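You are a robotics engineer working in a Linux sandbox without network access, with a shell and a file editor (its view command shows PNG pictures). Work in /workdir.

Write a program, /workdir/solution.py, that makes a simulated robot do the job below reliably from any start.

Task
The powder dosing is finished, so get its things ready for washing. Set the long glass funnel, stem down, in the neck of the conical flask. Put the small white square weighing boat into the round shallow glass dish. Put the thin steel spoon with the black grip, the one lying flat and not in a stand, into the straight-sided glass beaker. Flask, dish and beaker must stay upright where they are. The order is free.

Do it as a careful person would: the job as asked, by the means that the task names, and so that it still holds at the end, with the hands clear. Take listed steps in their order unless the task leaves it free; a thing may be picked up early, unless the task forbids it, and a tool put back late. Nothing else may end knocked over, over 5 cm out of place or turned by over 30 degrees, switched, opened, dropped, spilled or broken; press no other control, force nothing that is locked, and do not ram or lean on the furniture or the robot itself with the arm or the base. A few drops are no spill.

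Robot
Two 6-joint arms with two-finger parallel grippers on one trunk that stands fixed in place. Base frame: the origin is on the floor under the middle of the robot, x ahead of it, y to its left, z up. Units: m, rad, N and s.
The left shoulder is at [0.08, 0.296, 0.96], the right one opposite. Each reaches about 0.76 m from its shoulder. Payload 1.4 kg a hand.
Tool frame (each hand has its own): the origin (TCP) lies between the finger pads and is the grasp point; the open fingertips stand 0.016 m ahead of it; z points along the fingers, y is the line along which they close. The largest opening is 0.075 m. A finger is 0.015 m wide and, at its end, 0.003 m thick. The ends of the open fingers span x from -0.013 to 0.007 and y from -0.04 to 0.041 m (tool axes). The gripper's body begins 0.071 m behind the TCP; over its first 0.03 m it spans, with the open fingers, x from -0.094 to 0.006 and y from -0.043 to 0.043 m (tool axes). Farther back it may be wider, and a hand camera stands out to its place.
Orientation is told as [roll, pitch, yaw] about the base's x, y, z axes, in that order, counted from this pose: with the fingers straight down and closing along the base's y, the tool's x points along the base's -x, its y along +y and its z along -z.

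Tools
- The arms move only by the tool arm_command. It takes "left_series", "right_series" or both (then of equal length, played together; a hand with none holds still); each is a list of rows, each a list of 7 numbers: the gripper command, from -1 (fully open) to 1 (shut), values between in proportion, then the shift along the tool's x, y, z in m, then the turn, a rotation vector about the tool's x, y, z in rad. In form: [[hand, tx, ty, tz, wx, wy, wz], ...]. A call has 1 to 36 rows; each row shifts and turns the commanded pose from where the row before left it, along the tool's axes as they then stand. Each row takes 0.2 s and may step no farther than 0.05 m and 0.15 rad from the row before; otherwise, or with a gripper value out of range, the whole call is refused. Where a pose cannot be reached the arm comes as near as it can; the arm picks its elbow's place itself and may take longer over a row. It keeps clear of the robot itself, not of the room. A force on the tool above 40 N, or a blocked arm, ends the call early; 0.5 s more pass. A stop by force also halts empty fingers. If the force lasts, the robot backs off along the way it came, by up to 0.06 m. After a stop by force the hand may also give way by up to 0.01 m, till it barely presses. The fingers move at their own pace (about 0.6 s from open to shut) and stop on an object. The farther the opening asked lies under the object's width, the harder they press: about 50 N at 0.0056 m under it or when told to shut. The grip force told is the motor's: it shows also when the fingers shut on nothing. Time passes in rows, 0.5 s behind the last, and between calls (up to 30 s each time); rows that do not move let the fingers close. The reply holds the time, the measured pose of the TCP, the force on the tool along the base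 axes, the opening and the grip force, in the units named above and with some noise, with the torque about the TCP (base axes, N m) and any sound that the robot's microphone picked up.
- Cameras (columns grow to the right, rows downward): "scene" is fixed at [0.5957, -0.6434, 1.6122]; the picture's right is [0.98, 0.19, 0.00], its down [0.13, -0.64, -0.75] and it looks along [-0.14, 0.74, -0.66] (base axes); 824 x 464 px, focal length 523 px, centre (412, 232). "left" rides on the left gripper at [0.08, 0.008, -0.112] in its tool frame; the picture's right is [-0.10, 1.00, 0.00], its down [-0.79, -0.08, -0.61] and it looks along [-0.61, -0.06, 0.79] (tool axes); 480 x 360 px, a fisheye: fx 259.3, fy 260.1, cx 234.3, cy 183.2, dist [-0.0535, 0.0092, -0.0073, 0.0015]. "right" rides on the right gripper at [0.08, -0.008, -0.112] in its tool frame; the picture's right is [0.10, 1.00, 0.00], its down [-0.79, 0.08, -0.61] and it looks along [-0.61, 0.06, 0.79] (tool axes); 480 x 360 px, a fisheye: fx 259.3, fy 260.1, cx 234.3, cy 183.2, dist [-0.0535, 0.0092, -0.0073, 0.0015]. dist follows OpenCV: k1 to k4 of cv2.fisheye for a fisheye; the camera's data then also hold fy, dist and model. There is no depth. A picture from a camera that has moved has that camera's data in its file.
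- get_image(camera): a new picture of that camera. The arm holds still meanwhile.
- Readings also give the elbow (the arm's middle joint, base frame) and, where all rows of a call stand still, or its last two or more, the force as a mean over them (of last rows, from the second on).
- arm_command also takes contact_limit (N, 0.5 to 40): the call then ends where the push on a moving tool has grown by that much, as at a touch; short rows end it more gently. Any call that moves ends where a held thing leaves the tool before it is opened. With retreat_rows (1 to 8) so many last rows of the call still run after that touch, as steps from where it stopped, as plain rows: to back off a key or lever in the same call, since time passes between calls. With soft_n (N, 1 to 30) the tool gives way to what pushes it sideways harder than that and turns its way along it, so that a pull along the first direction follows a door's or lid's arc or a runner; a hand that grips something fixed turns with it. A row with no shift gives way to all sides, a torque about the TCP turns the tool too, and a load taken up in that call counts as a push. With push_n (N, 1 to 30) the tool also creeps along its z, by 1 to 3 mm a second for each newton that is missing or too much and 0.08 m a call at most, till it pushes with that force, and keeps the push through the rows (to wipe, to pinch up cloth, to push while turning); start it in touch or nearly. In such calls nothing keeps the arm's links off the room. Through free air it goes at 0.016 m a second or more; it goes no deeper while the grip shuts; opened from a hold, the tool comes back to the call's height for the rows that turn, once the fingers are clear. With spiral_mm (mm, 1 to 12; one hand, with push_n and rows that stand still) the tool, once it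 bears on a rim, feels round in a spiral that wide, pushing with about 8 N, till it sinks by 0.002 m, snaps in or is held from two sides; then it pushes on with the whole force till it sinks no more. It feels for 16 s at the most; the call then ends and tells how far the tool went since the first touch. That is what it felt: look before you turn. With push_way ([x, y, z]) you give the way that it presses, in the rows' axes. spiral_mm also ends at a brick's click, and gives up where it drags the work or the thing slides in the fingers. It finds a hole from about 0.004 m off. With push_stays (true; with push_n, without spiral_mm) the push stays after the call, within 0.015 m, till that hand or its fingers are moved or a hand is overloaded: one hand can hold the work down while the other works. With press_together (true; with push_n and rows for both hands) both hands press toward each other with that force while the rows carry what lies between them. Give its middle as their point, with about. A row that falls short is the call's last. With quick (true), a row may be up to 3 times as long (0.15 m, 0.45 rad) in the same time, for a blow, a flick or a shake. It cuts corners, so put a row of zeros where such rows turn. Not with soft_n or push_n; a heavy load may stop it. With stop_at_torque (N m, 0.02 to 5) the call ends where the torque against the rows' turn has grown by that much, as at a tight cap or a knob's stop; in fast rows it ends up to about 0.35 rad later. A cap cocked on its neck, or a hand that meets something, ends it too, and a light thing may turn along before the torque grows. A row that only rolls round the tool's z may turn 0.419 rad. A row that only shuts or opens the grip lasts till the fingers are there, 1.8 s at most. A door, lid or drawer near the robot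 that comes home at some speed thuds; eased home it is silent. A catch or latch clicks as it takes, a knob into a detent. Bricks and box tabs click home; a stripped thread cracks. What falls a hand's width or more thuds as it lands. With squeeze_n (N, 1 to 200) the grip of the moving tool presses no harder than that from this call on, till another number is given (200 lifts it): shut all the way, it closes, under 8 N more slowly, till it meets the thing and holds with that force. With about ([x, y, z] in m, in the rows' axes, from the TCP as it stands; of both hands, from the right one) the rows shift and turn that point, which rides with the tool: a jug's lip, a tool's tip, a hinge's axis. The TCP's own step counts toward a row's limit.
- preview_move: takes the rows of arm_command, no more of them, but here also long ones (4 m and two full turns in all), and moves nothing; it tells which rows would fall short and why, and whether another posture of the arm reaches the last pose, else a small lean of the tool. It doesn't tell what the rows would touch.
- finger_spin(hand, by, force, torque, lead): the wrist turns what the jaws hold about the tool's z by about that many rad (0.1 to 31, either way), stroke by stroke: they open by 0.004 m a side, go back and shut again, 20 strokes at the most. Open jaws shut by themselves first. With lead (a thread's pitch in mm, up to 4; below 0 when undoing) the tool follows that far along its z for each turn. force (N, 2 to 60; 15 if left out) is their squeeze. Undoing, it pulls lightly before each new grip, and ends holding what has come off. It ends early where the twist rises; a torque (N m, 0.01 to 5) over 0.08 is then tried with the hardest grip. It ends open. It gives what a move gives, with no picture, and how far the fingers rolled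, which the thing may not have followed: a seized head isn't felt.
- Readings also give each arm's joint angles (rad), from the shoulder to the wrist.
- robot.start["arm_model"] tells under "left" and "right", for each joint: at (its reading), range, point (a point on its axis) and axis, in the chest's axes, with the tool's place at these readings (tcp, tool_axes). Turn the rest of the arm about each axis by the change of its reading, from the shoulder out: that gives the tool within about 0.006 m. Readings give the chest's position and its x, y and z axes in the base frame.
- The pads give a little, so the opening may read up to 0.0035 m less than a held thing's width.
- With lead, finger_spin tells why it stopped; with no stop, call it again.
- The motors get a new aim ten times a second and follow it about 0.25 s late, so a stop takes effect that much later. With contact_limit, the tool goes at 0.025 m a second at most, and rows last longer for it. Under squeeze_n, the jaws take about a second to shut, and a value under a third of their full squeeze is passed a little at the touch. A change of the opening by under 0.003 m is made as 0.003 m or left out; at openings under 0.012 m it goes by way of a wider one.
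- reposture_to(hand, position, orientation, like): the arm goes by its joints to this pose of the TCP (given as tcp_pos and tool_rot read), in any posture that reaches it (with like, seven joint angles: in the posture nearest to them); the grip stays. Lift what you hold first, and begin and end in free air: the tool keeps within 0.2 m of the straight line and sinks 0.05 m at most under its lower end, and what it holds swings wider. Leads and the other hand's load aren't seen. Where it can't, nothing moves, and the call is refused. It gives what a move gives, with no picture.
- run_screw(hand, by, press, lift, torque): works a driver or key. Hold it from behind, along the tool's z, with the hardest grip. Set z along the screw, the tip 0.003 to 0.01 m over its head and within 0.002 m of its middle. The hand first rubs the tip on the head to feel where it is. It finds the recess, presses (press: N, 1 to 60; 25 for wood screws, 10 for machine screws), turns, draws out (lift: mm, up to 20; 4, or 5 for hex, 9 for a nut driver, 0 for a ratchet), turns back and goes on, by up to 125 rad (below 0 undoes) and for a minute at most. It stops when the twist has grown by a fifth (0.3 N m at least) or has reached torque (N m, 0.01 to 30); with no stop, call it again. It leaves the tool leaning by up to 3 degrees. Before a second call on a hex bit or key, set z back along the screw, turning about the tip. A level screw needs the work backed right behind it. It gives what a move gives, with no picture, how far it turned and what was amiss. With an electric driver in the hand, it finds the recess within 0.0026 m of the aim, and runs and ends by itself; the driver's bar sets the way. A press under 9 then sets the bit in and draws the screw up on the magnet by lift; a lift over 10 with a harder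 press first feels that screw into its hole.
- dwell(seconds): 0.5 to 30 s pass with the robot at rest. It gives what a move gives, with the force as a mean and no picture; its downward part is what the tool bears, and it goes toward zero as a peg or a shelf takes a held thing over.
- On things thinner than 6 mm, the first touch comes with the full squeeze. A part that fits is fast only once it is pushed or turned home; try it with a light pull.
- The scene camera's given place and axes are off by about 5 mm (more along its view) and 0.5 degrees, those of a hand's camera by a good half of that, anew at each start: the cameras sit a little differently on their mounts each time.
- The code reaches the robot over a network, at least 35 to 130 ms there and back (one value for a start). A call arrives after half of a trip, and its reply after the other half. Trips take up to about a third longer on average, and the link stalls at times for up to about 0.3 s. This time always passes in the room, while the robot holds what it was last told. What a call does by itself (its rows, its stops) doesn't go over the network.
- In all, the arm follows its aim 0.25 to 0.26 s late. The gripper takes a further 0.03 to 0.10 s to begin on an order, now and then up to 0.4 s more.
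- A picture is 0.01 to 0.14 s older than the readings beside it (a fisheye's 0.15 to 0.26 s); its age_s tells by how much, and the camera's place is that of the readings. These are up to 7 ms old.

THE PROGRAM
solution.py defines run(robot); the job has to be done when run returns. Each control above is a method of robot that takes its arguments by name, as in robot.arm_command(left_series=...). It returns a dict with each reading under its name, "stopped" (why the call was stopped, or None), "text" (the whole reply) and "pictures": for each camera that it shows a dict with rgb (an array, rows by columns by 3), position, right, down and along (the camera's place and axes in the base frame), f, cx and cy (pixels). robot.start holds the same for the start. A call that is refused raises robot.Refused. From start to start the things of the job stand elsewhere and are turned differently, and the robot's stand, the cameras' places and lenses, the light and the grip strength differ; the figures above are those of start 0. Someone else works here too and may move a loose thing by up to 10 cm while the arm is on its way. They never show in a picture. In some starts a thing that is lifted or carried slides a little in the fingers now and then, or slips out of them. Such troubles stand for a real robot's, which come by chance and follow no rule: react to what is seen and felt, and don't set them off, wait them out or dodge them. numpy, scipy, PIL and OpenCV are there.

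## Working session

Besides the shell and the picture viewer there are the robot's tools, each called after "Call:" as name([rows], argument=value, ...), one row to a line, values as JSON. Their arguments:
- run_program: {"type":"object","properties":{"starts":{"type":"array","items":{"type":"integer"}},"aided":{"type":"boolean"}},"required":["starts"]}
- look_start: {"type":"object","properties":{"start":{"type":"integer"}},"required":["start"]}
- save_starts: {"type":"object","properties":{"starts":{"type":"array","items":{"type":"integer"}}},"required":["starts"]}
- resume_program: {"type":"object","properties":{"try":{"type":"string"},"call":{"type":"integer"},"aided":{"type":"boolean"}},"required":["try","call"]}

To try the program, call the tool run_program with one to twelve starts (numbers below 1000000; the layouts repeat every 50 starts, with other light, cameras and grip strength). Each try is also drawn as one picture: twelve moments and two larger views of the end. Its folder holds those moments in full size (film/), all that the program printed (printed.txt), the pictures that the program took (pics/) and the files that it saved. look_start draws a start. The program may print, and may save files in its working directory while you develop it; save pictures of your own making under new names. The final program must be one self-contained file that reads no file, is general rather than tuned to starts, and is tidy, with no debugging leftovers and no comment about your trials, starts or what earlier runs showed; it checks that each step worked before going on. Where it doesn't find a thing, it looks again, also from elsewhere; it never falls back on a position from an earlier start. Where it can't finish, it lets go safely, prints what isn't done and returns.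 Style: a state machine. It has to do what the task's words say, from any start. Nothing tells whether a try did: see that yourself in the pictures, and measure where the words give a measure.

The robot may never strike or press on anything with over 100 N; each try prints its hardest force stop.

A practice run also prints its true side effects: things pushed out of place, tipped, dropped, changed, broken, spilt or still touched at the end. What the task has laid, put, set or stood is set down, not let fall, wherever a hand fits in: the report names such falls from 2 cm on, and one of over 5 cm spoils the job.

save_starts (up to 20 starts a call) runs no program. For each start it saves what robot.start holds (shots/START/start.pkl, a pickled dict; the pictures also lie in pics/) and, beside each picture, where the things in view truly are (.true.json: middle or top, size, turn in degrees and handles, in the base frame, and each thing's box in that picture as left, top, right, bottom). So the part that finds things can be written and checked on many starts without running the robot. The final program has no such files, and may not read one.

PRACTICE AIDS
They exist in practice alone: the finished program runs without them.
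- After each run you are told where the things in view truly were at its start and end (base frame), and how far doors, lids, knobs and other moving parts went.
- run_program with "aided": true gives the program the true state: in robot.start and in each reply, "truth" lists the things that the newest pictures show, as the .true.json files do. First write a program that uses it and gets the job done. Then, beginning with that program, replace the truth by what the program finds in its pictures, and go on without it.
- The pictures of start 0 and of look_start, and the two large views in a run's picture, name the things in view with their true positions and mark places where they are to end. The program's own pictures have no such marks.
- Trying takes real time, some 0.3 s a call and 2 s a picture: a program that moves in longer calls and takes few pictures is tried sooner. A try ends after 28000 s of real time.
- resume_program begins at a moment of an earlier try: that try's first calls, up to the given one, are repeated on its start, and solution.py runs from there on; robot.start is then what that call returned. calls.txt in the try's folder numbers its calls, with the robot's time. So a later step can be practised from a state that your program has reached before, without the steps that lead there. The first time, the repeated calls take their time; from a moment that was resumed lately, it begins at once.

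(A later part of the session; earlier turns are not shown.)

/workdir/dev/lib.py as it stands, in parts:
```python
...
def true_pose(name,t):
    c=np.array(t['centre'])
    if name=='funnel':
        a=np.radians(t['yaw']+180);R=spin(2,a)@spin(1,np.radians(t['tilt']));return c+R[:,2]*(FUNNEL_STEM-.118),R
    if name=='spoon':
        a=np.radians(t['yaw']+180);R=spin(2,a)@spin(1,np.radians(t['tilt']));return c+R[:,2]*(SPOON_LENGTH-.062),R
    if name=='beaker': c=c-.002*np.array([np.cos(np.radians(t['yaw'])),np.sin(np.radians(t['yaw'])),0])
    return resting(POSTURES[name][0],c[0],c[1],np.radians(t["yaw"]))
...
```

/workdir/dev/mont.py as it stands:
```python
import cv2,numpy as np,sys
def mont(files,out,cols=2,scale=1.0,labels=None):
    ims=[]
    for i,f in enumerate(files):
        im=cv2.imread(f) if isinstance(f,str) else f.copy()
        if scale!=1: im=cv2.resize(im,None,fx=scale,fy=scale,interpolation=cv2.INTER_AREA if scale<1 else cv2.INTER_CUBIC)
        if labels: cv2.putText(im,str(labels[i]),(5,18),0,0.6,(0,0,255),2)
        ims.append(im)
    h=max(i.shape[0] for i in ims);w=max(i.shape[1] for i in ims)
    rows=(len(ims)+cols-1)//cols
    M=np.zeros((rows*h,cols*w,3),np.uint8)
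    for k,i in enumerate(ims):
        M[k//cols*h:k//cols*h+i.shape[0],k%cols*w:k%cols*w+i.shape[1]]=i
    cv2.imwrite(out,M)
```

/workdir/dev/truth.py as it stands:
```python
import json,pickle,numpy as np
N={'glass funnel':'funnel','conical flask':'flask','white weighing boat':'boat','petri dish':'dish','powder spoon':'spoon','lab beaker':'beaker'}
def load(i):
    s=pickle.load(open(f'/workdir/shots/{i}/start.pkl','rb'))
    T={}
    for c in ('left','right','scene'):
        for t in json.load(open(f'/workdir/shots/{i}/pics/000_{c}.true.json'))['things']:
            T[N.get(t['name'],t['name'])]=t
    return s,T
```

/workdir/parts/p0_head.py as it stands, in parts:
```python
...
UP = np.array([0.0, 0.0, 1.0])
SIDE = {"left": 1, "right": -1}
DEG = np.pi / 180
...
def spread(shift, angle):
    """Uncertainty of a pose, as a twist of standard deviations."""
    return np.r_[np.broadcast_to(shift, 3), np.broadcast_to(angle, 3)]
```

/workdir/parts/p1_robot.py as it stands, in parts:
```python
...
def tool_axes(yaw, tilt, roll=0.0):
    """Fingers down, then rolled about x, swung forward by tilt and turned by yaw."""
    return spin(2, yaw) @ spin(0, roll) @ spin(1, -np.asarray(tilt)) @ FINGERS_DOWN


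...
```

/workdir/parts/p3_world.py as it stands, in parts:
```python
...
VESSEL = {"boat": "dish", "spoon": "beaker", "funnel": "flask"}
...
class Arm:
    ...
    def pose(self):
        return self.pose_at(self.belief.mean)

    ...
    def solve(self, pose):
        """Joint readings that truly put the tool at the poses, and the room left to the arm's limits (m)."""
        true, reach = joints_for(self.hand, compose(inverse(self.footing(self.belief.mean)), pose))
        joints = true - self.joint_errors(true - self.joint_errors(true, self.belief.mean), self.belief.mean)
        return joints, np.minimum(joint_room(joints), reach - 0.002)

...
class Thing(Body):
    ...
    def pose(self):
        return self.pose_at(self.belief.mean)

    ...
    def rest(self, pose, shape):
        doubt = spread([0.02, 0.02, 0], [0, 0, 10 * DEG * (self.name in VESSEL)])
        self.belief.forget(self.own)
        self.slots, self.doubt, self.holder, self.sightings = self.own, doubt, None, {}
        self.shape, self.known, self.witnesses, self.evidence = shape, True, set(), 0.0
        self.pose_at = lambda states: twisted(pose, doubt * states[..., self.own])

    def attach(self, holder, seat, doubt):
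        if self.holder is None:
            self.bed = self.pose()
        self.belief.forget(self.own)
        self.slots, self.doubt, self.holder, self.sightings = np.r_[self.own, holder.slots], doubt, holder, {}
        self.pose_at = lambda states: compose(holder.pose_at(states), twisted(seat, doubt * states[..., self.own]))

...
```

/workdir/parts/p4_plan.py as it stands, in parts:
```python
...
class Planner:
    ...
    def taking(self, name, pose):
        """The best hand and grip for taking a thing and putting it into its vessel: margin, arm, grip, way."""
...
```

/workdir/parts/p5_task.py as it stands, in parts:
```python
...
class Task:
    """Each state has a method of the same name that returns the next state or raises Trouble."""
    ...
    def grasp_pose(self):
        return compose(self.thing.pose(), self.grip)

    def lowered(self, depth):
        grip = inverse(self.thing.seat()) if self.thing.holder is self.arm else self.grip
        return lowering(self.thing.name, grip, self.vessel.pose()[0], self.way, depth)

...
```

```bash
cd /workdir; cat parts/p3_world.py
```

```text
# ---------------------------------------------------------------------- what the robot knows

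NAMES = ("beaker", "funnel", "flask", "dish", "spoon", "boat")
VESSEL = {"boat": "dish", "spoon": "beaker", "funnel": "flask"}
BENCH_AREA = np.array([[0.33, -0.56], [0.9, 0.56]])
# The merit of an outline that confirms a thing at its place, and the merit that finds it anew.
SEEN = {"beaker": 0.22, "funnel": 0.22, "flask": 0.22, "dish": 0.27, "spoon": 0.38, "boat": 0.22, "gripper": 0.22}
SEEN_OFF_BENCH = {"funnel": 0.22, "spoon": 0.25, "boat": 0.22}
FOUND = {"beaker": 0.37, "funnel": 0.34, "flask": 0.34, "dish": 0.36, "spoon": 0.45, "boat": 0.34}
CLEARLY = 0.12                                # merit beyond SEEN that leaves no doubt
SLIP = {"boat": spread([0.001, 0, 0.001], [0, 3 * DEG, 0]),         # how each may slide in the fingers
        "spoon": spread([0.005, 0, 0.005], [0, 14 * DEG, 0]), "funnel": spread([0.007, 0, 0.004], [0, 12 * DEG, 0])}


class Arm:
    """One arm: its readings and, by the belief's calibration, where it truly is."""

    ZEROS = 2 * DEG                                           # spreads: of the joints' zeros,
    SAG = 0.003                                               # of their give per N m,
    ROOT = spread(0.006, 0.3 * DEG)                           # of the arm's footing,
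    PLAY = np.array([0.15, 0.15, 0.2, 0.3, 0.35, 0.35]) * DEG  # of the joints from stop to stop
    MOUNT = spread([0.003, 0.002, 0.0035], 0.3 * DEG)         # and of the camera on the hand

    def __init__(self, hand, belief, start):
        self.hand, self.belief = hand, belief
        self.slots, self.mount_slots = belief.claim(21), belief.claim(6)
        self.joints, self.opening = self.joints_in(start), start[hand + "_opening"]
        self.grip, self.lead = -1.0, np.zeros(6)              # as commanded: the fingers; the aim's lead on the joints
        self.mount = compose(inverse(links(hand, self.joints)[3]), camera_pose(start["pictures"][hand]))

    def joints_in(self, reading):
        q, s = reading[self.hand + "_joint angles"], -SIDE[self.hand]
        return np.array([s * q[0], q[1], q[3], q[4], s * (q[5] - np.pi / 2), s * q[6]])

    def read(self, reading):
        joints = self.joints_in(reading)
        travel = np.linalg.norm(joints - self.joints)
        if travel > 0.004:
            self.belief.forget(self.slots[15:], 0.9 * np.exp(-travel / 0.7))
        self.joints, self.opening = joints, reading[self.hand + "_opening"]

    def joint_errors(self, joints, states):
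        upper, fore, wrist, tool = links(self.hand, joints)
        s, e, w, h = (np.sum(point * spin(2, joints[..., 0])[..., 0], -1) for point in
                      (upper[0], fore[0], wrist[0], tool[0] - apply(tool[1], HAND - 0.05 * UP)))
        torques = 9.8 * np.stack([1.1 * e + 0.5 * w + 1.45 * h - 3.05 * s, 0.5 * w + 1.45 * h - 1.95 * e,
                                  1.2 * (h - w)], -1)
        v = states[..., self.slots]
        sag = (0.002 + self.SAG * v[..., 6:9]) * torques
        return self.ZEROS * v[..., :6] + self.PLAY * v[..., 15:] + sag @ np.eye(6)[1:4]

    def footing(self, states):
        root = arm_root(self.hand), np.eye(3)
        return compose(twisted(root, self.ROOT * states[..., self.slots[9:15]]), inverse(root))

    def frames(self, joints, states=None):
        """True frames of the links for joint readings."""
        states = self.belief.mean if states is None else states
        footing = self.footing(states)
        return [compose(footing, frame) for frame in links(self.hand, joints + self.joint_errors(joints, states))]

    def pose_at(self, states):
        return self.frames(self.joints, states)[3]

    def pose(self):
        return self.pose_at(self.belief.mean)

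    def mount_at(self, states):
        return twisted(self.mount, self.MOUNT * states[..., self.mount_slots])

    def camera(self):
        return Body(self.hand, np.r_[self.slots, self.mount_slots],
                    lambda states: compose(self.pose_at(states), self.mount_at(states)))

    def solve(self, pose):
        """Joint readings that truly put the tool at the poses, and the room left to the arm's limits (m)."""
        true, reach = joints_for(self.hand, compose(inverse(self.footing(self.belief.mean)), pose))
        joints = true - self.joint_errors(true - self.joint_errors(true, self.belief.mean), self.belief.mean)
        return joints, np.minimum(joint_room(joints), reach - 0.002)

    def balls(self, joints, opening):
        frames = self.frames(joints)
        return np.concatenate([placed(frame, balls) for frame, balls in
                               zip(frames, LINK_BALLS + (hand_balls(self.hand, opening),))], -2)


class Thing(Body):
    """One of the job's things; it rests on the bench, or has a holder: a hand or a vessel."""

    def __init__(self, name, belief):
        super().__init__(name, belief.claim(6), None)
        self.own, self.belief, self.holder, self.doubt = self.slots, belief, None, None
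        self.known, self.sought, self.fallen = False, True, False
        self.sightings = {}                         # merit beyond what is needed, in the newest pictures that can tell
        self.witnesses, self.evidence = set(), 0.0  # the cameras that have seen it where it was found; their last vote
        self.bed = self.backdrop = None             # its pose and the scene before it was taken up

    def pose(self):
        return self.pose_at(self.belief.mean)

    def seen(self, surplus=0.0):
        return any(merit >= surplus for merit in self.sightings.values())

    def missed(self):
        return bool(self.sightings) and not self.seen()

    def vote(self):
        if self.sightings:
            self.evidence = sum(max(merit, -0.08) for merit in self.sightings.values())
        return self.evidence

    def rest(self, pose, shape):
        doubt = spread([0.02, 0.02, 0], [0, 0, 10 * DEG * (self.name in VESSEL)])
        self.belief.forget(self.own)
        self.slots, self.doubt, self.holder, self.sightings = self.own, doubt, None, {}
        self.shape, self.known, self.witnesses, self.evidence = shape, True, set(), 0.0
        self.pose_at = lambda states: twisted(pose, doubt * states[..., self.own])

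    def attach(self, holder, seat, doubt):
        if self.holder is None:
            self.bed = self.pose()
        self.belief.forget(self.own)
        self.slots, self.doubt, self.holder, self.sightings = np.r_[self.own, holder.slots], doubt, holder, {}
        self.pose_at = lambda states: compose(holder.pose_at(states), twisted(seat, doubt * states[..., self.own]))

    def lose(self):
        self.known, self.sought, self.holder, self.sightings, self.evidence = False, True, None, {}, 0.0

    def seat(self):
        return compose(inverse(self.holder.pose()), self.pose())

    def loosen(self, by):
        self.belief.loosen(self.own, np.divide(by, self.doubt, out=np.zeros(6), where=self.doubt > 0))


class World:
    """Keeps track of arms, cameras and things."""

    def __init__(self, robot):
        self.robot, self.belief, self.rng = robot, Belief(), np.random.default_rng(0)
        self.arms = {hand: Arm(hand, self.belief, robot.start) for hand in SIDE}
        self.things = {name: Thing(name, self.belief) for name in NAMES}
        self.trial = Thing("spoon", self.belief)
        slots, given = self.belief.claim(6), camera_pose(robot.start["pictures"]["scene"])
        doubt = spread(0.006, 0.45 * DEG)
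        self.scene = Body("scene", slots, lambda states: twisted(given, doubt * states[..., slots]))

    def calibrate_mount(self, arm, picture):
        """Finds how the camera sits on its hand from the open fingers in its picture."""
        view = View(picture, Body(arm.hand, arm.mount_slots, arm.mount_at))
        fingers = Body("gripper", arm.mount_slots, lambda states: twisted((np.zeros(3), np.eye(3)), 0 * states[..., :6]))
        merit, _, state = self.best_fit(view, fingers)
        if merit > SEEN["gripper"]:
            self.belief.fit([(view, fingers)], state, (1.5, 1), keep=True)

    def view(self, camera, picture):
        """The picture, with all that the robot's own body hides marked."""
        view = View(picture, self.scene if camera == "scene" else self.arms[camera].camera())
        eye = view.pose_at(self.belief.mean)
        for arm in self.arms.values():
            if arm.hand != camera:
                view.hide(arm.balls(arm.joints, arm.opening), eye, 0.004)
                continue
            mount = arm.mount_at(self.belief.mean)
            finger = np.vstack([FINGER_EDGE, [[-0.06, 0.0375, -0.06], [0.006, 0.0375, -0.06]]])
            for side in (1, -1):
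                view.hide_hull((finger + [0, (arm.opening - OPEN) / 2, 0]) * [1, side, 1], mount)
            view.hide_hull(np.array(list(itertools.product((-0.09, 0.008), (-0.052, 0.052), (-0.061, -0.07)))), mount)
        return view

    def best_fit(self, view, thing, count=1200):
        """The best match of a thing near its believed pose: merit, share in view and state."""
        states = self.belief.draws(np.union1d(view.slots, thing.slots), count, self.rng)
        rough = view.match(thing.shape, thing.pose_at(states), view.pose_at(states), 2, 2)[0]
        best = -np.inf, 0.0, 0.0, None
        for k in [0, *np.argsort(-rough)[:3]]:
            state, cost = self.belief.fit([(view, thing)], states[k])
            merit, share = view.match(thing.shape, thing.pose_at(state), view.pose_at(state))
            if merit - 0.004 * cost > best[0] and cost < 30:
                best = merit - 0.004 * cost, merit / max(share, 0.3), share, state
        return best[1:]

    def track(self, view, thing, surplus=0.0):
        """Takes in the view if it shows the thing about where it is believed to be; tells whether it did."""
        thing.sightings.pop(view.name, None)
        if view.match(thing.shape, thing.pose(), view.pose_at(self.belief.mean))[1] < 0.25:
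            return False
        fits, shape = {}, thing.shape
        for thing.shape in {shape} | {posture[0] for posture in POSTURES[thing.name] if thing.fallen}:
            fits[thing.shape] = self.best_fit(view, thing)
        best = max(sorted(fits), key=lambda each: fits[each][0])
        merit, share, state = fits[best]
        NOTE(view, thing, merit, share)
        merit -= (SEEN_OFF_BENCH if thing.holder else SEEN)[thing.name]
        thing.shape = best if merit >= surplus else shape
        if merit >= surplus:
            self.belief.fit([(view, thing)], state, (1.5, 1), keep=True)
            thing.witnesses.add(view.name)
            thing.sought &= len(thing.witnesses) < 2
        if merit >= surplus or merit < 0 and (share > 0.5 or state is None):
            thing.sightings[view.name] = merit
        return merit >= surplus

    def sweep(self, view, posture, area, yaws):
        """The best place for a thing in this posture on this part of the bench, with its merit."""
        shape, eye = posture[0], view.pose_at(self.belief.mean)
        x, y = (grid.ravel() for grid in np.meshgrid(*(np.arange(a, b, 0.005) for a, b in area.T)))
        spots = (np.stack([x, y, BENCH + 0 * x], -1) - eye[0]) @ eye[1]
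        inside = (spots[:, 2] > 0) & (np.abs(view.project(spots) - view.centre) < view.centre + 20).all(1)
        doubt = view.doubt(shape, resting(posture, x, y, yaws[0]), eye)
        x, y, doubt = (values[inside & (doubt < 0.35)] for values in (x, y, doubt))
        rough = []
        for yaw, first in itertools.product(yaws, range(0, len(x), 4000)):
            part = slice(first, first + 4000)
            poses = resting(posture, x[part], y[part], yaw)
            merit = view.match(shape, poses, eye, 2 if view.name == "scene" else 3, 2)[0] - doubt[part]
            rough += [(merit[k], *poses[0][k, :2], yaw) for k in np.argsort(-merit)[:12]]
        tried, best = [], (0.0, None)
        for _, *place in sorted(rough, reverse=True):
            if len(tried) < 10 and all((np.abs(np.subtract(place, old)) > [0.008, 0.008, 0.15]).any() for old in tried):
                tried.append(place)
                self.trial.rest(resting(posture, *place), shape)
                state, cost = self.belief.fit([(view, self.trial)], windows=(4, 3, 2.5, 2, 1.5, 1))
                pose, camera = self.trial.pose_at(state), view.pose_at(state)
                merit, share = view.match(shape, pose, camera)
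                merit = merit / max(share, 0.75) - view.doubt(shape, pose, camera) - 0.004 * cost
                if merit > best[0]:
                    best = merit, pose
        return best

    def search(self, view, thing):
        """The poses on the bench, with their outlines, at which this view may show the thing."""
        area, yaw = BENCH_AREA, 0.0
        if not thing.sought:
            area = np.clip(thing.pose()[0][:2] + [[-0.14], [0.14]], *BENCH_AREA)
            yaw = yaw_of(thing.pose())
        usable, eye = view.usable.copy(), view.pose_at(self.belief.mean)
        for other in self.things.values():
            if other is not thing and other.sightings.get(view.name, -1) >= 0:
                points = outline(other.shape, compose(inverse(other.pose()), eye)[0])[0]
                view.hide(placed(other.pose(), np.c_[points, np.full(len(points), 0.001)]), eye, 0)
        finds = []
        for posture in POSTURES[thing.name][:None if thing.fallen else 1]:
            lies = posture[2] % 180 > 0
            yaws = np.arange(0, 360, 5) if lies else np.arange(0, 90 if thing.name == "boat" else 180, 15)
            near = (np.cos(yaws * DEG) > 0.97) | (not lies) | thing.fallen
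            for some in filter(len, (yaws[near], yaws[~near]) if thing.name in VESSEL else [yaws[:1]]):
                merit, pose = self.sweep(view, posture, area, yaw + some * DEG)
                NOTE(view, thing, merit, -1 if merit > FOUND[thing.name] else -2)
                if merit > FOUND[thing.name]:
                    finds.append((pose, posture[0]))
                    break
        view.usable = usable
        return finds

    def find(self, views, thing):
        """Searches for a thing that is unknown or may have left its place; all views vote on each find."""
        def settle(body, finder, pose, shape):
            body.rest(pose, shape)
            for view in sorted(views, key=lambda view: view is not finder):
                self.track(view, body)
            return body.vote()

        self.trial.name = thing.name
        enough = 0 if thing.seen(CLEARLY) and not thing.sought else CLEARLY
        best = thing.vote() + 0.14 if thing.known else -np.inf, None
        for view in views:
            if thing.sightings.get(view.name, -1 if thing.sought else 1) < enough:
                for find in self.search(view, thing):
                    with self.belief.supposing():
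                        votes = settle(self.trial, view, *find)
                    if votes > best[0]:
                        best = votes, (view, *find)
        if best[1]:
            NOTE(best[1][0], thing, best[0], -3)
            settle(thing, *best[1])

    def study(self, pictures):
        """Takes in all that these pictures, taken together, show; returns the views."""
        views = [self.view(camera, picture) for camera, picture in pictures.items()]
        pairs = []
        for thing in sorted(self.things.values(), key=lambda thing: thing.holder is not None):
            thing.sightings = {}
            if thing.known:
                thing.loosen(spread(0.0005, 0.25 * DEG))
                pairs += [(view.against(*thing.backdrop) if view.name == "scene" and thing.holder and thing.backdrop
                           else view, thing) for view in views        # a hand's camera can't tell how its load has slid
                          if thing.holder is not self.arms.get(view.name, False)]
        SHOWN = pairs
        for surplus in (CLEARLY, 0):
            pairs = [pair for pair in pairs if not self.track(*pair, surplus)]
        for view in views:
            if view.name in self.arms:
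                self.recalibrate(view)
        for view, thing in pairs:
            if thing.sightings.get(view.name, 0) < 0 and isinstance(thing.holder, Arm):
                thing.loosen(SLIP[thing.name])
                self.track(view, thing)
        for thing in self.things.values():
            if thing.sought or thing.holder is None:
                self.find(views, thing)
            thing.vote()
        SHOW(self, views, SHOWN)
        return views

    def recalibrate(self, view):
        """Takes back the trust in an arm whose camera shows the things all beside their places."""
        def merits(states, *coarse):
            camera = view.pose_at(states)
            return np.array([view.match(thing.shape, thing.pose_at(states), camera, *coarse)[0] for thing in things])

        things = [thing for thing in self.things.values()
                  if thing.known and not isinstance(thing.holder, Arm) and view.name in thing.sightings]
        if sum(thing.sightings[view.name] < 0 for thing in things) < 1 or len(things) < 2 \
                or sum(thing.sightings[view.name] > CLEARLY for thing in things) > len(things) / 2:
            return
        slots, pairs = self.arms[view.name].slots, [(view, thing) for thing in things]
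        before = merits(self.belief.mean)
        with self.belief.supposing():
            self.belief.loosen(slots, 0.8)
            states = self.belief.draws(slots, 4000, self.rng)
            fits = [self.belief.fit(pairs, states[k])[0] for k in np.argsort(-merits(states, 3, 2).sum(0))[:5]]
        state = max(fits, key=lambda state: merits(state).sum())
        gains = np.sort(merits(state) - before)
        NOTE(view, things[0], gains.sum(), -5)
        if gains.sum() > 0.3 and gains[-2] > 0.08:
            NOTE(view, things[0], gains.sum(), -4)
            self.belief.loosen(slots, 0.8)
            self.belief.fit(pairs, state, (1.5, 1), keep=True)
            for thing in things:
                self.track(view, thing)


def NOTE(*a): pass
def SHOW(*a): pass
```

```bash
cd /workdir/dev; cat lg.sh; cat ed.py; ls ../tries 2>/dev/null | tail -12 || ls ..; W=170 ./lg.sh 017_start28 0 400 | tail -90
```

```text
#!/bin/bash
# lg.sh RUN from to [all]: compact log
f=$(ls -d /workdir/runs/$1 | tail -1)/log.txt
if [ "$4" = all ]; then sed -n "$2,$3p" $f | sed -E 's/ F \[[^]]*\]//; s/ +/ /g' | cut -c1-${W:-150}; else grep -n '' $f | sed -n "$2,$3p" | grep -vE '^[0-9]+:   [lr] ' | sed -E 's/ +/ /g' | cut -c1-${W:-150}; fi
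def sub(f,a,b):
    f='/workdir/parts/'+{0:'p0_head',1:'p1_robot',2:'p2_vision',3:'p3_world',4:'p4_plan',5:'p5_task'}[f]+'.py'
    s=open(f).read(); assert s.count(a)==1,(f,a,s.count(a)); open(f,'w').write(s.replace(a,b))
def between(f,a,b,new):
    f='/workdir/parts/'+{0:'p0_head',1:'p1_robot',2:'p2_vision',3:'p3_world',4:'p4_plan',5:'p5_task'}[f]+'.py'
    s=open(f).read(); assert s.count(a)==1,(f,a,s.count(a)); i=s.index(a);j=s.index(b,i+1); open(f,'w').write(s[:i]+new+s[j:])sed: -e expression #1, char 6: invalid usage of line address 0
```

```bash
cd /workdir/dev; wc -l ../runs/017_start28/log.txt; grep -n "STATE\|^[A-Z]" ../runs/017_start28/log.txt | cut -c1-120 | tail -50
```

```text
224 ../runs/017_start28/log.txt
169:TROUBLE the right arm is held up
174:TROUBLE the right arm is held up
```

```bash
cd /workdir/dev; cat debug.py | head -120
```

```text
# ================= development only =================
import pickle,time
np.set_printoptions(precision=4,suppress=True,linewidth=200)
_TN={'glass funnel':'funnel','conical flask':'flask','white weighing boat':'boat','petri dish':'dish','powder spoon':'spoon','lab beaker':'beaker'}
_D=dict(log=[],replies=[],notes=[],n=0,truth={},ims=[],state='',last={})
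def PRINT(*a):
    if a[0]=='   short' and _D['log']: _D['log'][-1]+=' '.join(map(str,a))[2:];return
    if _D['log']: open('log.txt','a').write(_D['log'][-1]+'\n')
    _D['log'].append(' '.join(str(np.round(x,4)) if isinstance(x,float) else str(x).replace('\n','') for x in a))
def NOTE(v,t,m,s):
    if t is not _D['W'].trial: _D['notes'].append((v.name,t.name[:3],f'{m:.2f}'.replace('0.','.')+('' if s>.9 else 'gain' if s<-4.5 else 'RECAL' if s<-3.5 else 'TAKEN' if s<-2.5 else '?' if s<-1.5 else 'F' if s<0 else f'({s:.1f})'.replace('0.','.'))))
_wi=World.__init__
def _w(s,r): _D['W']=s;_wi(s,r)
World.__init__=_w
def STEP_NOTE(task,state): _D['state']=state.name;PRINT('==',state.name,'call',len(_D['replies']))
def _true_pose(name,t):
    c=np.array(t['centre'])
    if name in('funnel','spoon'):
        R=spin(2,np.radians(t['yaw']+180))@spin(1,np.radians(t['tilt']));return c+R[:,2]*(FUNNEL_STEM-.118 if name=='funnel' else SPOON_LENGTH-.062),R
    return c-UP*t['size'][2]/2,spin(2,np.radians(t['yaw']))
def SHOW(W,views,pairs):
    for view in views: _show(W,view,pairs)
    _D['notes'].clear();_D['truth']={}
def _show(W,view,pairs):
    for v,t in pairs:
        if v.name==view.name and isinstance(t.holder,Arm) and t.name!='boat': view=v
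    x=W.belief.mean;im=cv2.cvtColor((255*(view.gray/255)**.8).astype('u1'),cv2.COLOR_GRAY2BGR)
    im[...,0]=np.where(view.usable>0,im[...,0],np.minimum(im[...,0].astype(int)+50,255));im=cv2.resize(im,None,fx=2,fy=2,interpolation=cv2.INTER_CUBIC)
    for t in W.things.values():
        if not t.known: continue
        px,an,la,w,_=view.trace(t.shape,compose(inverse(view.pose_at(x)),t.pose()))
        for p,ww in zip(px,w):
            if ww>0 and abs(p).max()<3000: cv2.circle(im,(int((p[0]+.5)*8-2),int((p[1]+.5)*8-2)),6,(0,0,255) if t.sightings.get(view.name,-1)>=0 else (0,200,200),-1,cv2.LINE_AA,2)
    cv2.putText(im,f"{_D['n']} {_D['state']} {view.name}",(8,30),0,1,(0,160,0),2)
    cv2.imwrite(f"v{_D['n']:03d}.jpg",im,[1,80])
    e=[];T=_D['truth'];_D['last'].update(T);L=_D['last']
    for n,t in W.things.items():
        if n in VESSEL and n in T and t.known and isinstance(t.holder,Arm) and VESSEL[n] in L:
            tp=_true_pose(n,T[n]);tv=_true_pose(VESSEL[n],L[VESSEL[n]])[0];p=t.pose();v=W.things[VESSEL[n]].pose()[0]
            z=p[1][:,2];tl=np.radians(T[n]['tilt']);z=unit(z*[1,1,0])*np.sin(tl)+UP*np.cos(tl)
            true=np.array(T[n]['centre'])-z*{'funnel':.118,'spoon':.062,'boat':.005}[n]-tv;bel=p[0]-LOW_END[n]*p[1][:,2]-v
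            e.append(f"{n[:3]} tip{(true*1000).round(0)} err{((bel-true)*1000).round(0)} tilt {np.degrees(np.arccos(min(1,p[1][2,2]))):.0f}/{T[n]['tilt']}")
    N={}
    for c,n,m in _D['notes']:
        if c==view.name and m not in N.setdefault(n,[]): N[n].append(m)
    PRINT(f"v{_D['n']}",view.name,*(n+' '+','.join(m) for n,m in N.items()),'|',*e);_D['n']+=1
class _Spy:
    def __init__(s,r): s.r,s.start,s.Refused=r,r.start,r.Refused
    def get_image(s,**k):
        x=s.r.get_image(**k);_D['truth'].update({_TN.get(t['name']):t for t in x.get('truth',[])})
        _D['replies'].append(('get_image',k,{a:({c:{f:(cv2.imencode('.png',v)[1] if f=='rgb' else v) for f,v in p.items()} for c,p in b.items()} if a=='pictures' else b) for a,b in x.items()}));return x
    def reposture_to(s,**k):
        x=s.r.reposture_to(**k);_D['replies'].append(('arm_command',{k['hand']+'_series':[]},x));PRINT('REPOSTURE',x[k['hand']+'_joint angles']);return x
    def arm_command(s,**k):
        x=s.r.arm_command(**k);_D['replies'].append(('arm_command',k,x));h='left' if 'left_series' in k else 'right';rows=np.array(k[h+'_series'])
        extra=[l for l in x['text'].split('\n') if not l.startswith(('t:','left_','right_','chest','left joints','right joints'))]
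        PRINT('  ',h[0],len(rows),'d%.1f'%(1000*np.linalg.norm(rows[:,1:4].sum(0))),'t',x['t'],'o',x[h+'_opening'],x[h+'_finger_force'],'z',x[h+'_tcp_pos'][2],*extra);return x
_settle,_glide=Driver.settle,Driver.glide
def _s(self,arm,pose,point=np.zeros(3),*a,**k):
    _settle(self,arm,pose,point,*a,**k);PRINT('   settled',(1000*self.miss(arm,pose,point)).round(1))
def _g(self,arm,pose,*a,**k):
    r=_glide(self,arm,pose,*a,**k);_D['log'][-1]+=' miss '+str((twist_between(pose,arm.pose())*spread(1000,1/DEG)).round(1));return r
Driver.settle,Driver.glide=_s,_g
_run=run
def run(robot):
    t0=time.process_time()
    try: _run(_Spy(robot))
    finally:
        import resource;PRINT('cpu',round(time.process_time()-t0),'MB',resource.getrusage(0).ru_maxrss//1024)
        open('log.txt','w').write('\n'.join(_D['log'])+'\n');pickle.dump((dict(robot.start),_D['replies']),open('log.pkl','wb'))
```

```bash
cd /workdir/dev; W=190 ./lg.sh 017_start28 110 224 all; /bin/cat q.py
```

```text
v35 left bea .41 fla .47 spo .59 |
v36 right bea .40(.6) fla .39(.8) spo .59(.7) |
{'scene': np.float64(0.35032582134129786), 'left': np.float64(0.34365934521342734), 'right': np.float64(0.3360517435320586)} [ 0.0136 -0.0028 0.1081]
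== CHOOSE call 77
 l 22 d419.7 t 130.1 o 0.0749 0.1 z 1.125 short 2 396 
 r 20 d241.2 t 134.8 o 0.0495 0.0 z 1.1123 short 2 252 
 r 2 d0.0 t 136.0 o 0.0746 0.1 z 1.1133
funnel 0.0115 right
== PREPARE call 80
v37 scene bea .48 fun .46 fla .56 dis .62 spo .59 boa .54 |
 l 17 d318.8 t 142.0 o 0.0749 0.0 z 1.1402 short 3 313 
v38 left bea .42 fun .41(.3) fla .36 spo .59 |
== APPROACH call 83
 r 2 d0.0 t 145.3 o 0.0356 0.0 z 1.1137
 r 22 d405.1 t 150.3 o 0.0356 0.1 z 0.9796 short 5 402 
v39 scene fla .54(.8) dis .62 boa .52 |
v40 right fun .43(.6) dis .53 boa .44 |
== GRASP call 87
 r 7 d31.5 t 154.3 o 0.0356 0.0 z 0.9552 short 2 27 miss [-2.3 -0.8 -0.1 0. 0.3 -0. ]
v41 right fun .39(.5) dis .46 boa .38 |
 r 6 d23.9 t 156.6 o 0.0356 0.1 z 0.9329 short 1 23 miss [-0.5 0.6 0.4 0.3 0.1 -0. ]
v42 right fun .43(.5) dis .44 boa .39 |
 r 4 d4.9 t 158.5 o 0.0356 0.1 z 0.9254 short 4 8 miss [-0.9 0.2 -3.6 -0.3 0.7 0.2]
 r 4 d13.4 t 159.9 o 0.0356 0.0 z 0.9253 short 3 3 miss [ 1.8 1.2 -2.4 0.2 -0.1 -0.1]
 r 4 d5.3 t 161.4 o 0.0356 0.0 z 0.9265 short 2 4 miss [-1.5 -0.7 -1.1 -0.1 0.3 -0.3]
 settled [-1.5 -0.8 -1.2]
 r 8 d0.0 t 165.0 o 0.0092 34.1 z 0.928
== LIFT call 95
 r 8 d46.5 t 167.2 o 0.0092 35.1 z 0.9623 short 5 39 miss [-0.7 -0.5 -4.5 -0.3 0.8 -0.1]
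== CARRY call 96
0.0092 [ 0.3074 -0.1745 0. ]
 r 8 d67.4 t 169.7 o 0.0092 34.3 z 1.0111 short 2 70 
 r 29 d243.3 t 176.1 o 0.0092 35.2 z 1.2022 short 11 272 
== ALIGN call 98
v43 left bea .42 fla .39 fun .26(.4),.24(.4) spo .60 | fun tip[-15. -2. 193.] err[ 8. 1. -3.] tilt 12/10
v44 scene bea .40(.3) fla .53(.8) dis .62 fun .37(.9) boa .52 | fun tip[-15. -2. 193.] err[ 8. 1. -3.] tilt 12/10
v45 right | fun tip[-15. -2. 193.] err[ 8. 1. -3.] tilt 12/10
 r 7 d30.7 t 181.2 o 0.0092 34.9 z 1.164 short 5 39 miss [ 1.3 0.5 -5.1 0. 0.3 0.1]
 settled [ 0.6 0.6 -5.2]
v46 left bea .42 fla .40 fun .22(.8),.20(.8),.28(.7) spo .61 | fun tip[ -6. -1. 156.] err[-4. -2. 5.] tilt 8/9
v47 scene fla .54(.8) dis .63 fun .38(.9) boa .50 | fun tip[ -6. -1. 156.] err[-4. -2. 5.] tilt 8/9
v48 right | fun tip[ -6. -1. 156.] err[-4. -2. 5.] tilt 8/9
 r 5 d8.9 t 186.1 o 0.0092 35.4 z 1.1663 short 8 4 miss [-0.5 -0.6 7.4 0.1 -0.4 -0. ]
 r 4 d5.4 t 187.5 o 0.0092 35.3 z 1.152 short 6 14 miss [-0.3 -0.5 -6.4 -0.1 0.4 -0.1]
 r 4 d2.9 t 188.9 o 0.0092 35.2 z 1.1461 short 15 10 miss [ 5.6 1.6 -13.9 -0.4 1.4 -0.1]
 settled [ 2.8 0.7 -14.3]
v49 left bea .45(.8) fla .41 fun .27,.19 spo .58(.5) | fun tip[ 1. 1. 137.] err[-3. -0. 2.] tilt 9/9
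v50 scene fla .53(.8) dis .62 fun .39(.9) boa .50 | fun tip[ 1. 1. 137.] err[-3. -0. 2.] tilt 9/9
v51 right | fun tip[ 1. 1. 137.] err[-3. -0. 2.] tilt 9/9
 r 6 d23.3 t 194.0 o 0.0092 35.3 z 1.1603 short 2 16 miss [ 0.4 0.7 -1.5 -0.2 0.1 0. ]
 settled [ 0.2 0.3 -1.6]
v52 left bea .44 fla .42 fun .24(.7),.26(.8) spo .59(.8) | fun tip[ -3. -1. 151.] err[-2. 0. 1.] tilt 9/9
v53 scene fla .52(.8) dis .62 fun .39(.9) boa .51 | fun tip[ -3. -1. 151.] err[-2. 0. 1.] tilt 9/9
v54 right | fun tip[ -3. -1. 151.] err[-2. 0. 1.] tilt 9/9
== LOWER call 115
 r 6 d28.8 t 199.1 o 0.0092 35.2 z 1.1443 short 5 19 miss [-0.6 0.7 2.9 -0. -0. 0.2]
v55 left bea .46(.8) fla .41 fun .28(.9),.29(.9) spo .60(.4) | fun tip[ -4. 2. 134.] err[-2. -3. 6.] tilt 8/9
 r 16 d107.4 t 203.4 o 0.0092 34.8 z 1.1245 short 106 5 HELD
 r 15 d120.5 t 204.4 o 0.0092 35.3 z 1.1289 right hand out of reach, approached as far as the arm can: row 1 (row 1: the arm is stretched; short by 0.005 m and 0.017 rad)
TROUBLE the right arm is held up
== RECOVER call 119
 r 8 d0.0 t 206.6 o 0.0092 35.6 z 1.0466
 r 16 d91.4 t 210.4 o 0.0092 35.4 z 1.1203 short 38 133 HELD
 r 7 d31.3 t 212.4 o 0.0092 34.8 z 1.1437
TROUBLE the right arm is held up
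== RECOVER call 122
v56 scene fla .05(.8),.46F,.50(.7) dis .62 fun .36(.9) boa .51 | fun tip[ -5. -2. 131.] err[-2. 4. 1.] tilt 1/1
v57 left bea .43 fla .07,.37F,.43TAKEN,.37 fun .20,.24 spo .60 | fun tip[ -5. -2. 131.] err[-2. 4. 1.] tilt 1/1
v58 right | fun tip[ -5. -2. 131.] err[-2. 4. 1.] tilt 1/1
 r 8 d0.0 t 218.0 o 0.0092 34.9 z 1.1437
 l 17 d319.7 t 222.1 o 0.0749 0.2 z 1.1214 short 1 317 
== CARRY call 127
0.0082 [ 0.304 -0.1745 0. ]
 r 21 d31.7 t 227.2 o 0.0092 34.8 z 1.1926 short 16 53 
== ALIGN call 128
 l 21 d398.3 t 232.1 o 0.0749 0.0 z 1.1374 short 2 386 
v59 left bea .46 fla .44(.8) fun .19(.3) spo .60 | fun tip[ -1. 9. 184.] err[-1. -4. -2.] tilt 10/10
v60 scene fla .52 dis .62 fun .37(.9) boa .58 | fun tip[ -1. 9. 184.] err[-1. -4. -2.] tilt 10/10
v61 right | fun tip[ -1. 9. 184.] err[-1. -4. -2.] tilt 10/10
 r 7 d16.0 t 236.9 o 0.0092 34.4 z 1.168 short 1 25 miss [ 0.3 0. 0.9 -0.1 -0.2 -0. ]
 settled [ 0.7 -0.3 1. ]
v62 left bea .46 fla .44(.9) fun .27(.4),.21(.4) spo .60(.9) | fun tip[ -2. 5. 160.] err[-1. -6. -4.] tilt 9/10
v63 scene fla .52 dis .62 fun .34(.9) boa .58 | fun tip[ -2. 5. 160.] err[-1. -6. -4.] tilt 9/10
v64 right | fun tip[ -2. 5. 160.] err[-1. -6. -4.] tilt 9/10
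== LOWER call 136
 r 6 d39.6 t 241.4 o 0.0092 34.7 z 1.142 short 2 27 miss [-0.2 0.9 -1.4 0. -0.2 0. ]
v65 left bea .53(.6) fla .43(.8) fun .18(.6),.27(.7) spo .60(.3) | fun tip[ 4. 7. 134.] err[ 8. -0. -5.] tilt 11/10
 r 8 d32.8 t 244.1 o 0.0092 35.2 z 1.1041 short 3 37 miss [ 0. -0.6 3.1 0.1 -0.1 0.1]
v66 left bea .52(.4) fla .42(.8) fun .24 | fun tip[-4. 3. 95.] err[ 4. -0. -5.] tilt 5/4
 r 9 d55.2 t 247.1 o 0.0092 34.3 z 1.0531 short 4 52 miss [ 1.9 -1.8 -3.7 -0. 0.4 -0.6]
v67 left fla .44(.7) fun .25 | fun tip[-0. 1. 44.] err[ 4. -0. -4.] tilt 2/2
 r 5 d9.6 t 249.1 o 0.0092 34.9 z 1.0458 short 2 7 miss [ 0.2 0. 2.2 0.3 -0.2 -0.1]
 settled [0.7 0.7 2.2]
== RELEASE call 143
 r 2 d0.0 t 250.6 o 0.0132 0.5 z 1.0457
 r 2 d0.0 t 251.6 o 0.0175 0.5 z 1.0454
 r 2 d0.0 t 252.7 o 0.0215 1.1 z 1.0446
 r 2 d0.0 t 253.7 o 0.0248 1.2 z 1.0441
 r 2 d0.0 t 254.7 o 0.029 1.2 z 1.0434
 r 2 d0.0 t 255.9 o 0.0498 0.1 z 1.045
 r 12 d78.2 t 258.9 o 0.0498 0.1 z 1.0611 short 1 72 miss [ 0.6 -1.6 0.4 0.1 -0.3 -0.2]
== CHECK call 150
v68 scene fla .52 dis .62 fun .33,.34 boa .59 |
v69 left fla .45(.8) fun .24,.26 |
v70 right fla .24(.4),.23(.4) fun .23(.7),.10(.6),.09gain |
{'scene': np.float64(0.12114410397495493), 'left': np.float64(0.03823192555476021), 'right': np.float64(-0.11892334886710589)} [-0.0107 0.0035 0.1467]
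== CHOOSE call 153
 r 28 d409.8 t 268.3 o 0.0498 0.1 z 1.1145 short 2 457 
 r 2 d0.0 t 269.6 o 0.0749 0.0 z 1.1145
 l 21 d394.1 t 274.4 o 0.0749 0.0 z 1.1219 short 2 386 
== FINISH call 156
v71 scene bea .48 fla .50 dis .61 fun .34 spo .60 boa .55 |
v72 left bea .33(.7) fla .52(.6) dis .46 spo .49 boa .32,.31 |
v73 right bea .46 dis .38 spo .60 boa .27 |
cpu 57 MB 617
from lib import *
import sys
start,rep=runlog(sys.argv[1])
for i in range(int(sys.argv[2]),int(sys.argv[3])):
    k,a,x=rep[i]
    if k=='arm_command':
        h='left' if 'left_series' in a else 'right'
        print(i,h[0],len(a[h+'_series']),np.array(x[h+'_joint angles']),x[h+'_tcp_pos'],x[h+'_force'],x['stopped'])
    elif len(sys.argv)>4: print(i,a['camera'],{n[:3]:(t['centre'],t['yaw'],t['tilt']) for n,t in tdict(x.get('truth',[])).items() if n in sys.argv[4].split()})
```

```bash
cd /workdir/dev; python3 q.py 017_start28 95 143 | cut -c1-150; cat t41.py
```

```text
95 r 8 [0.412 0.778 0.    0.941 0.826 1.278 0.534] [0.5387, -0.0151, 0.9623] [1.5, 1.1, -2.3] None
96 r 8 [0.396 0.792 0.    0.829 0.682 1.3   0.464] [0.5888, -0.0101, 1.0111] [-7.6, -2.8, -3.9] None
97 r 29 [ 0.286  1.115  0.     0.461 -0.466  1.545  0.031] [0.7656, -0.0869, 1.2022] [-1.0, -0.2, 1.1] None
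101 r 7 [ 0.288  1.112  0.     0.592 -0.562  1.546  0.017] [0.7722, -0.0846, 1.164] [-4.9, -1.5, -0.7] None
105 r 5 [ 0.288  1.166  0.     0.506 -0.564  1.546  0.012] [0.7751, -0.0833, 1.1663] [3.7, 1.4, 2.6] None
106 r 4 [ 0.288  1.141  0.     0.597 -0.616  1.548  0.012] [0.7754, -0.0834, 1.152] [-12.4, -3.6, -2.9] None
107 r 4 [ 0.288  1.194  0.     0.506 -0.56   1.548  0.012] [0.7803, -0.0817, 1.1461] [7.0, 1.3, 0.7] None
111 r 6 [ 0.286  1.194  0.     0.457 -0.525  1.548  0.012] [0.7787, -0.0839, 1.1603] [4.3, 1.6, -0.8] None
115 r 6 [ 0.284  1.274  0.     0.353 -0.485  1.548  0.024] [0.7855, -0.0836, 1.1443] [4.5, 1.3, -0.7] None
117 r 16 [ 0.284  1.395  0.     0.251 -0.579  1.555  0.016] [0.789, -0.0827, 1.1245] [-2.8, 0.1, 6.6] None
118 r 15 [ 0.284  1.403  0.     0.244 -0.606  1.555  0.016] [0.7872, -0.0834, 1.1289] [-0.6, -0.4, 4.2] None
119 r 8 [ 0.284  1.466  0.     0.265 -0.503  1.555  0.016] [0.8031, -0.0789, 1.0466] [1.8, 0.7, -1.5] None
120 r 16 [ 0.286  1.208  0.     0.396 -0.278  1.555  0.012] [0.7859, -0.0829, 1.1203] [-1.6, -1.4, -2.0] None
121 r 7 [ 0.29   1.173  0.     0.389 -0.251  1.555  0.005] [0.7793, -0.0829, 1.1437] [8.7, 2.7, 0.1] None
125 r 8 [ 0.29   1.171  0.     0.391 -0.251  1.555  0.005] [0.7792, -0.0825, 1.1437] [7.6, 2.4, -0.5] None
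126 l 17 [ 0.002 -0.386  0.     1.63   1.257  1.597 -0.049] [0.3019, 0.3058, 1.1214] [2.0, -0.4, 2.6] None
127 r 21 [ 0.286  1.03   0.     0.654 -0.564  1.546  0.016] [0.7608, -0.0888, 1.1926] [-3.5, -0.2, -0.3] None
128 l 21 [ 0.548  0.405  0.     1.126  0.443  1.639 -0.009] [0.5525, 0.0132, 1.1374] [-4.0, 3.3, -3.3] None
132 r 7 [ 0.278  0.997  0.     0.819 -0.698  1.543  0.016] [0.7596, -0.095, 1.168] [2.9, 0.7, 0.2] None
136 r 6 [ 0.278  1.033  0.     0.841 -0.74   1.543  0.021] [0.7652, -0.0941, 1.142] [0.5, 0.5, 1.7] None
138 r 8 [ 0.272  1.021  0.     0.925 -0.721  1.539  0.026] [0.7673, -0.0963, 1.1041] [3.1, 1.6, 0.2] None
140 r 9 [ 0.271  1.103  0.     0.934 -0.773  1.552  0.017] [0.7754, -0.0969, 1.0531] [-1.9, -0.9, 0.7] None
142 r 5 [ 0.272  1.119  0.     0.93  -0.784  1.546  0.014] [0.7766, -0.0957, 1.0458] [-6.2, -1.5, 1.2] None
import lib,sys
from lib import *
class R:
    class Refused(Exception): pass
for i in range(int(sys.argv[1]),int(sys.argv[2])):
    R.start,T=load(i);K=Task(R);W=K.world;P=K.planner
    for n,t in W.things.items(): t.rest(true_pose(n,T[n]),n)
    for a in W.arms.values(): a.joints=a.solve((np.array([0.3,0.3*SIDE[a.hand],1.12]),tool_axes(0.,35*DEG)))[0]
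    s=f'{i:2d}'
    for n in VESSEL:
        K.thing,K.vessel=W.things[n],W.things[VESSEL[n]];m,K.arm,K.grip,K.way=P.taking(n,K.thing.pose());K.helper=P.other(K.arm);K.posts=[]
        got=[];K.driver.travel=lambda arm,pose:got.append(pose)
        e=min(K.arm.solve(p)[0][2] for p in (K.lowered(0),K.lowered(1),K.grasp_pose()))
        s+=f' {K.arm.hand[0]}'
        if n!='boat':
            K.post_helper(above(K.grasp_pose(),.09),K.grasp_pose())
            s+=f" d{np.linalg.norm(compose(got[0],K.helper.mount)[0]-K.vessel.pose()[0]-.12*UP):.2f}" if got else ' NONE '
            j=K.arm.joints;K.arm.joints=K.arm.solve(K.lowered(0))[0];got.clear();K.posts=[];K.post_helper();K.arm.joints=j
            s+=f"/{np.linalg.norm(compose(got[0],K.helper.mount)[0]-K.vessel.pose()[0]-.12*UP):.2f}" if got else ' NONE '
        v=K.vessel.pose()[0];K.thing.attach(K.vessel,({'boat':.004,'spoon':.11,'funnel':.146}[n]*UP,np.eye(3)),spread(.001,.001))
    print(s,flush=True)
```

```bash
cd /workdir/dev; cat > t42.py <<'E'
import lib,sys
from lib import *
class R:
    class Refused(Exception): pass
for i in range(int(sys.argv[1]),int(sys.argv[2])):
    R.start,T=load(i);K=Task(R);W=K.world;P=K.planner
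    for n,t in W.things.items(): t.rest(true_pose(n,T[n]),n)
    for a in W.arms.values(): a.joints=a.solve((np.array([0.3,0.3*SIDE[a.hand],1.12]),tool_axes(0.,35*DEG)))[0]
    s=f'{i:2d}'
    for n in VESSEL:
        K.thing,K.vessel=W.things[n],W.things[VESSEL[n]];m,K.arm,K.grip,K.way=P.taking(n,K.thing.pose())
        e=[K.arm.solve(p)[0][2] for p in (K.grasp_pose(),K.lowered(0),K.lowered(.5),K.lowered(1))]
        s+=f" | {K.arm.hand[0]} {m*1000:.0f} {np.degrees(K.way[1]):.0f} e{min(e):.2f}"
        if n=='funnel': s+=f" {np.round(e,2)} {K.vessel.pose()[0][:2].round(3)} tilt {90-np.degrees(np.arccos(-K.grip[1][2,2]*-1)):.0f}"
        v=K.vessel.pose()[0];K.thing.attach(K.vessel,({'boat':.004,'spoon':.11,'funnel':.146}[n]*UP,np.eye(3)),spread(.001,.001))
    print(s,flush=True)
E
(python3 t42.py 0 20 > a.txt &  python3 t42.py 20 40 > b.txt; wait); sleep 3; cat a.txt b.txt
```

```text
 0 | l 20 0 e1.42 | r 15 22 e0.95 | l 14 0 e0.73 [0.99 0.73 1.02 1.16] [ 0.707 -0.013] tilt 15
 1 | l 20 0 e1.55 | r 19 22 e1.24 | l 14 0 e0.75 [1.22 0.75 1.03 1.18] [ 0.704 -0.015] tilt 15
 2 | l 20 0 e1.38 | r 20 19 e1.07 | l 15 0 e0.86 [1.05 0.86 1.14 1.3 ] [0.692 0.004] tilt 10
 3 | l 20 0 e0.85 | r 16 19 e1.07 | l 15 0 e1.05 [1.05 1.69 1.89 2.02] [ 0.5   -0.064] tilt 10
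 4 | l 20 0 e1.05 | r 15 22 e0.95 | l 14 -5 e0.78 [0.99 0.78 0.93 1.03] [ 0.672 -0.106] tilt 15
 5 | l 20 0 e1.04 | r 9 22 e0.92 | r 14 0 e0.84 [0.93 0.84 1.1  1.24] [ 0.734 -0.078] tilt 15
 6 | l 20 0 e1.20 | r 20 19 e1.07 | l 15 0 e1.00 [1.05 1.   1.25 1.4 ] [ 0.632 -0.074] tilt 10
 7 | l 20 0 e1.42 | r 19 19 e1.07 | l 14 0 e0.76 [1.22 0.76 1.04 1.18] [0.725 0.033] tilt 15
 8 | l 18 0 e1.57 | r 15 22 e1.08 | l 15 0 e0.92 [1.05 0.92 1.18 1.34] [ 0.647 -0.067] tilt 10
 9 | l 20 0 e1.58 | r 7 22 e1.45 | r 15 0 e1.05 [1.05 2.05 2.26 2.41] [ 0.519 -0.162] tilt 10
10 | l 20 0 e0.83 | r 18 22 e1.22 | l 14 0 e0.80 [1.03 0.8  1.07 1.21] [ 0.7   -0.015] tilt 15
11 | l 20 0 e1.40 | r 19 22 e1.02 | r 14 -10 e0.86 [0.99 0.86 0.87 0.91] [ 0.791 -0.152] tilt 15
12 | l 20 0 e1.31 | r 16 19 e1.04 | l 14 0 e0.89 [1.03 0.89 1.14 1.27] [0.701 0.006] tilt 15
13 | l 13 -5 e0.74 | r 14 22 e0.97 | r 14 0 e0.93 [0.93 1.47 1.65 1.76] [ 0.682 -0.214] tilt 15
14 | l 20 0 e1.31 | r 19 22 e1.04 | l 13 0 e0.71 [1.31 0.71 0.97 1.1 ] [ 0.711 -0.023] tilt 20
15 | l 20 0 e1.21 | r 17 22 e1.01 | r 14 0 e0.93 [0.99 0.93 1.16 1.3 ] [ 0.753 -0.189] tilt 15
16 | l 20 0 e1.63 | r 13 22 e1.00 | l 15 0 e0.93 [1.05 0.93 1.19 1.35] [ 0.641 -0.074] tilt 10
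17 | l 20 0 e1.40 | r 1 22 e1.24 | l 14 0 e0.93 [0.93 1.07 1.28 1.41] [ 0.605 -0.117] tilt 15
18 | l 20 0 e1.42 | r 19 22 e1.04 | l 14 0 e1.11 [1.15 1.11 1.31 1.44] [ 0.669 -0.007] tilt 15
19 | l 20 0 e1.47 | r 16 19 e1.18 | r 15 0 e1.05 [1.05 1.19 1.41 1.55] [ 0.685 -0.089] tilt 10
20 | l 20 0 e1.03 | r 8 22 e0.98 | l 14 0 e0.87 [0.99 0.87 1.12 1.26] [0.735 0.089] tilt 15
21 | l 20 0 e1.28 | r 9 22 e0.92 | r 14 0 e0.93 [0.93 1.54 1.72 1.83] [ 0.646 -0.113] tilt 15
22 | l 20 0 e1.54 | r 14 22 e1.15 | r 14 0 e1.03 [1.03 1.23 1.42 1.54] [ 0.691 -0.086] tilt 15
23 | l 20 0 e1.64 | r 18 22 e1.10 | l 15 0 e0.80 [1.05 0.8  1.1  1.26] [ 0.618 -0.128] tilt 10
24 | l 20 0 e1.04 | r 11 22 e0.92 | r 13 -5 e0.72 [0.91 0.72 0.85 0.94] [ 0.748 -0.021] tilt 20
25 | l 20 0 e1.44 | r 7 22 e0.86 | l 14 0 e0.86 [0.99 0.86 1.11 1.25] [ 0.695 -0.013] tilt 15
26 | l 20 0 e0.94 | r 15 22 e0.95 | l 14 0 e0.99 [0.99 1.01 1.23 1.36] [ 0.653 -0.06 ] tilt 15
27 | l 20 0 e1.21 | r 14 22 e1.01 | r 14 -5 e0.81 [1.14 0.81 0.95 1.05] [ 0.736 -0.018] tilt 15
28 | l 20 0 e1.06 | r 9 22 e0.92 | r 14 -10 e0.86 [0.93 0.86 0.87 0.92] [ 0.772 -0.08 ] tilt 15
29 | l 18 0 e1.43 | r 10 22 e1.05 | l 15 0 e1.05 [1.05 1.36 1.56 1.7 ] [ 0.581 -0.063] tilt 10
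30 | l 20 0 e0.92 | r 13 22 e1.12 | l 15 0 e0.93 [1.05 0.93 1.19 1.35] [ 0.602 -0.129] tilt 10
31 | l 20 0 e1.02 | r 15 22 e0.95 | l 14 0 e0.99 [0.99 1.62 1.8  1.91] [ 0.57  -0.015] tilt 15
32 | l 19 0 e1.40 | r 8 22 e0.93 | l 14 0 e1.03 [1.15 1.03 1.25 1.38] [0.703 0.047] tilt 15
33 | l 11 0 e1.47 | r 20 19 e1.11 | r 14 0 e0.91 [1.03 0.91 1.15 1.29] [ 0.724 -0.068] tilt 15
34 | l 20 0 e1.63 | r 8 22 e1.25 | r 15 0 e1.05 [1.05 1.84 2.03 2.17] [ 0.596 -0.261] tilt 10
35 | l 20 0 e1.42 | r 12 22 e1.10 | l 15 0 e1.05 [1.05 1.6  1.79 1.93] [ 0.529 -0.059] tilt 10
36 | l 20 0 e1.05 | r 9 22 e0.92 | l 14 0 e0.93 [0.93 1.06 1.28 1.4 ] [ 0.613 -0.108] tilt 15
37 | l 20 0 e1.27 | r 12 22 e1.35 | l 14 0 e0.91 [1.03 0.91 1.15 1.29] [ 0.683 -0.026] tilt 15
38 | l 20 0 e1.31 | r 19 16 e1.07 | r 15 0 e1.05 [1.05 1.26 1.47 1.61] [ 0.691 -0.142] tilt 10
39 | l 20 0 e1.18 | r 20 19 e1.07 | l 15 0 e0.93 [1.05 0.93 1.19 1.35] [0.691 0.018] tilt 10
```

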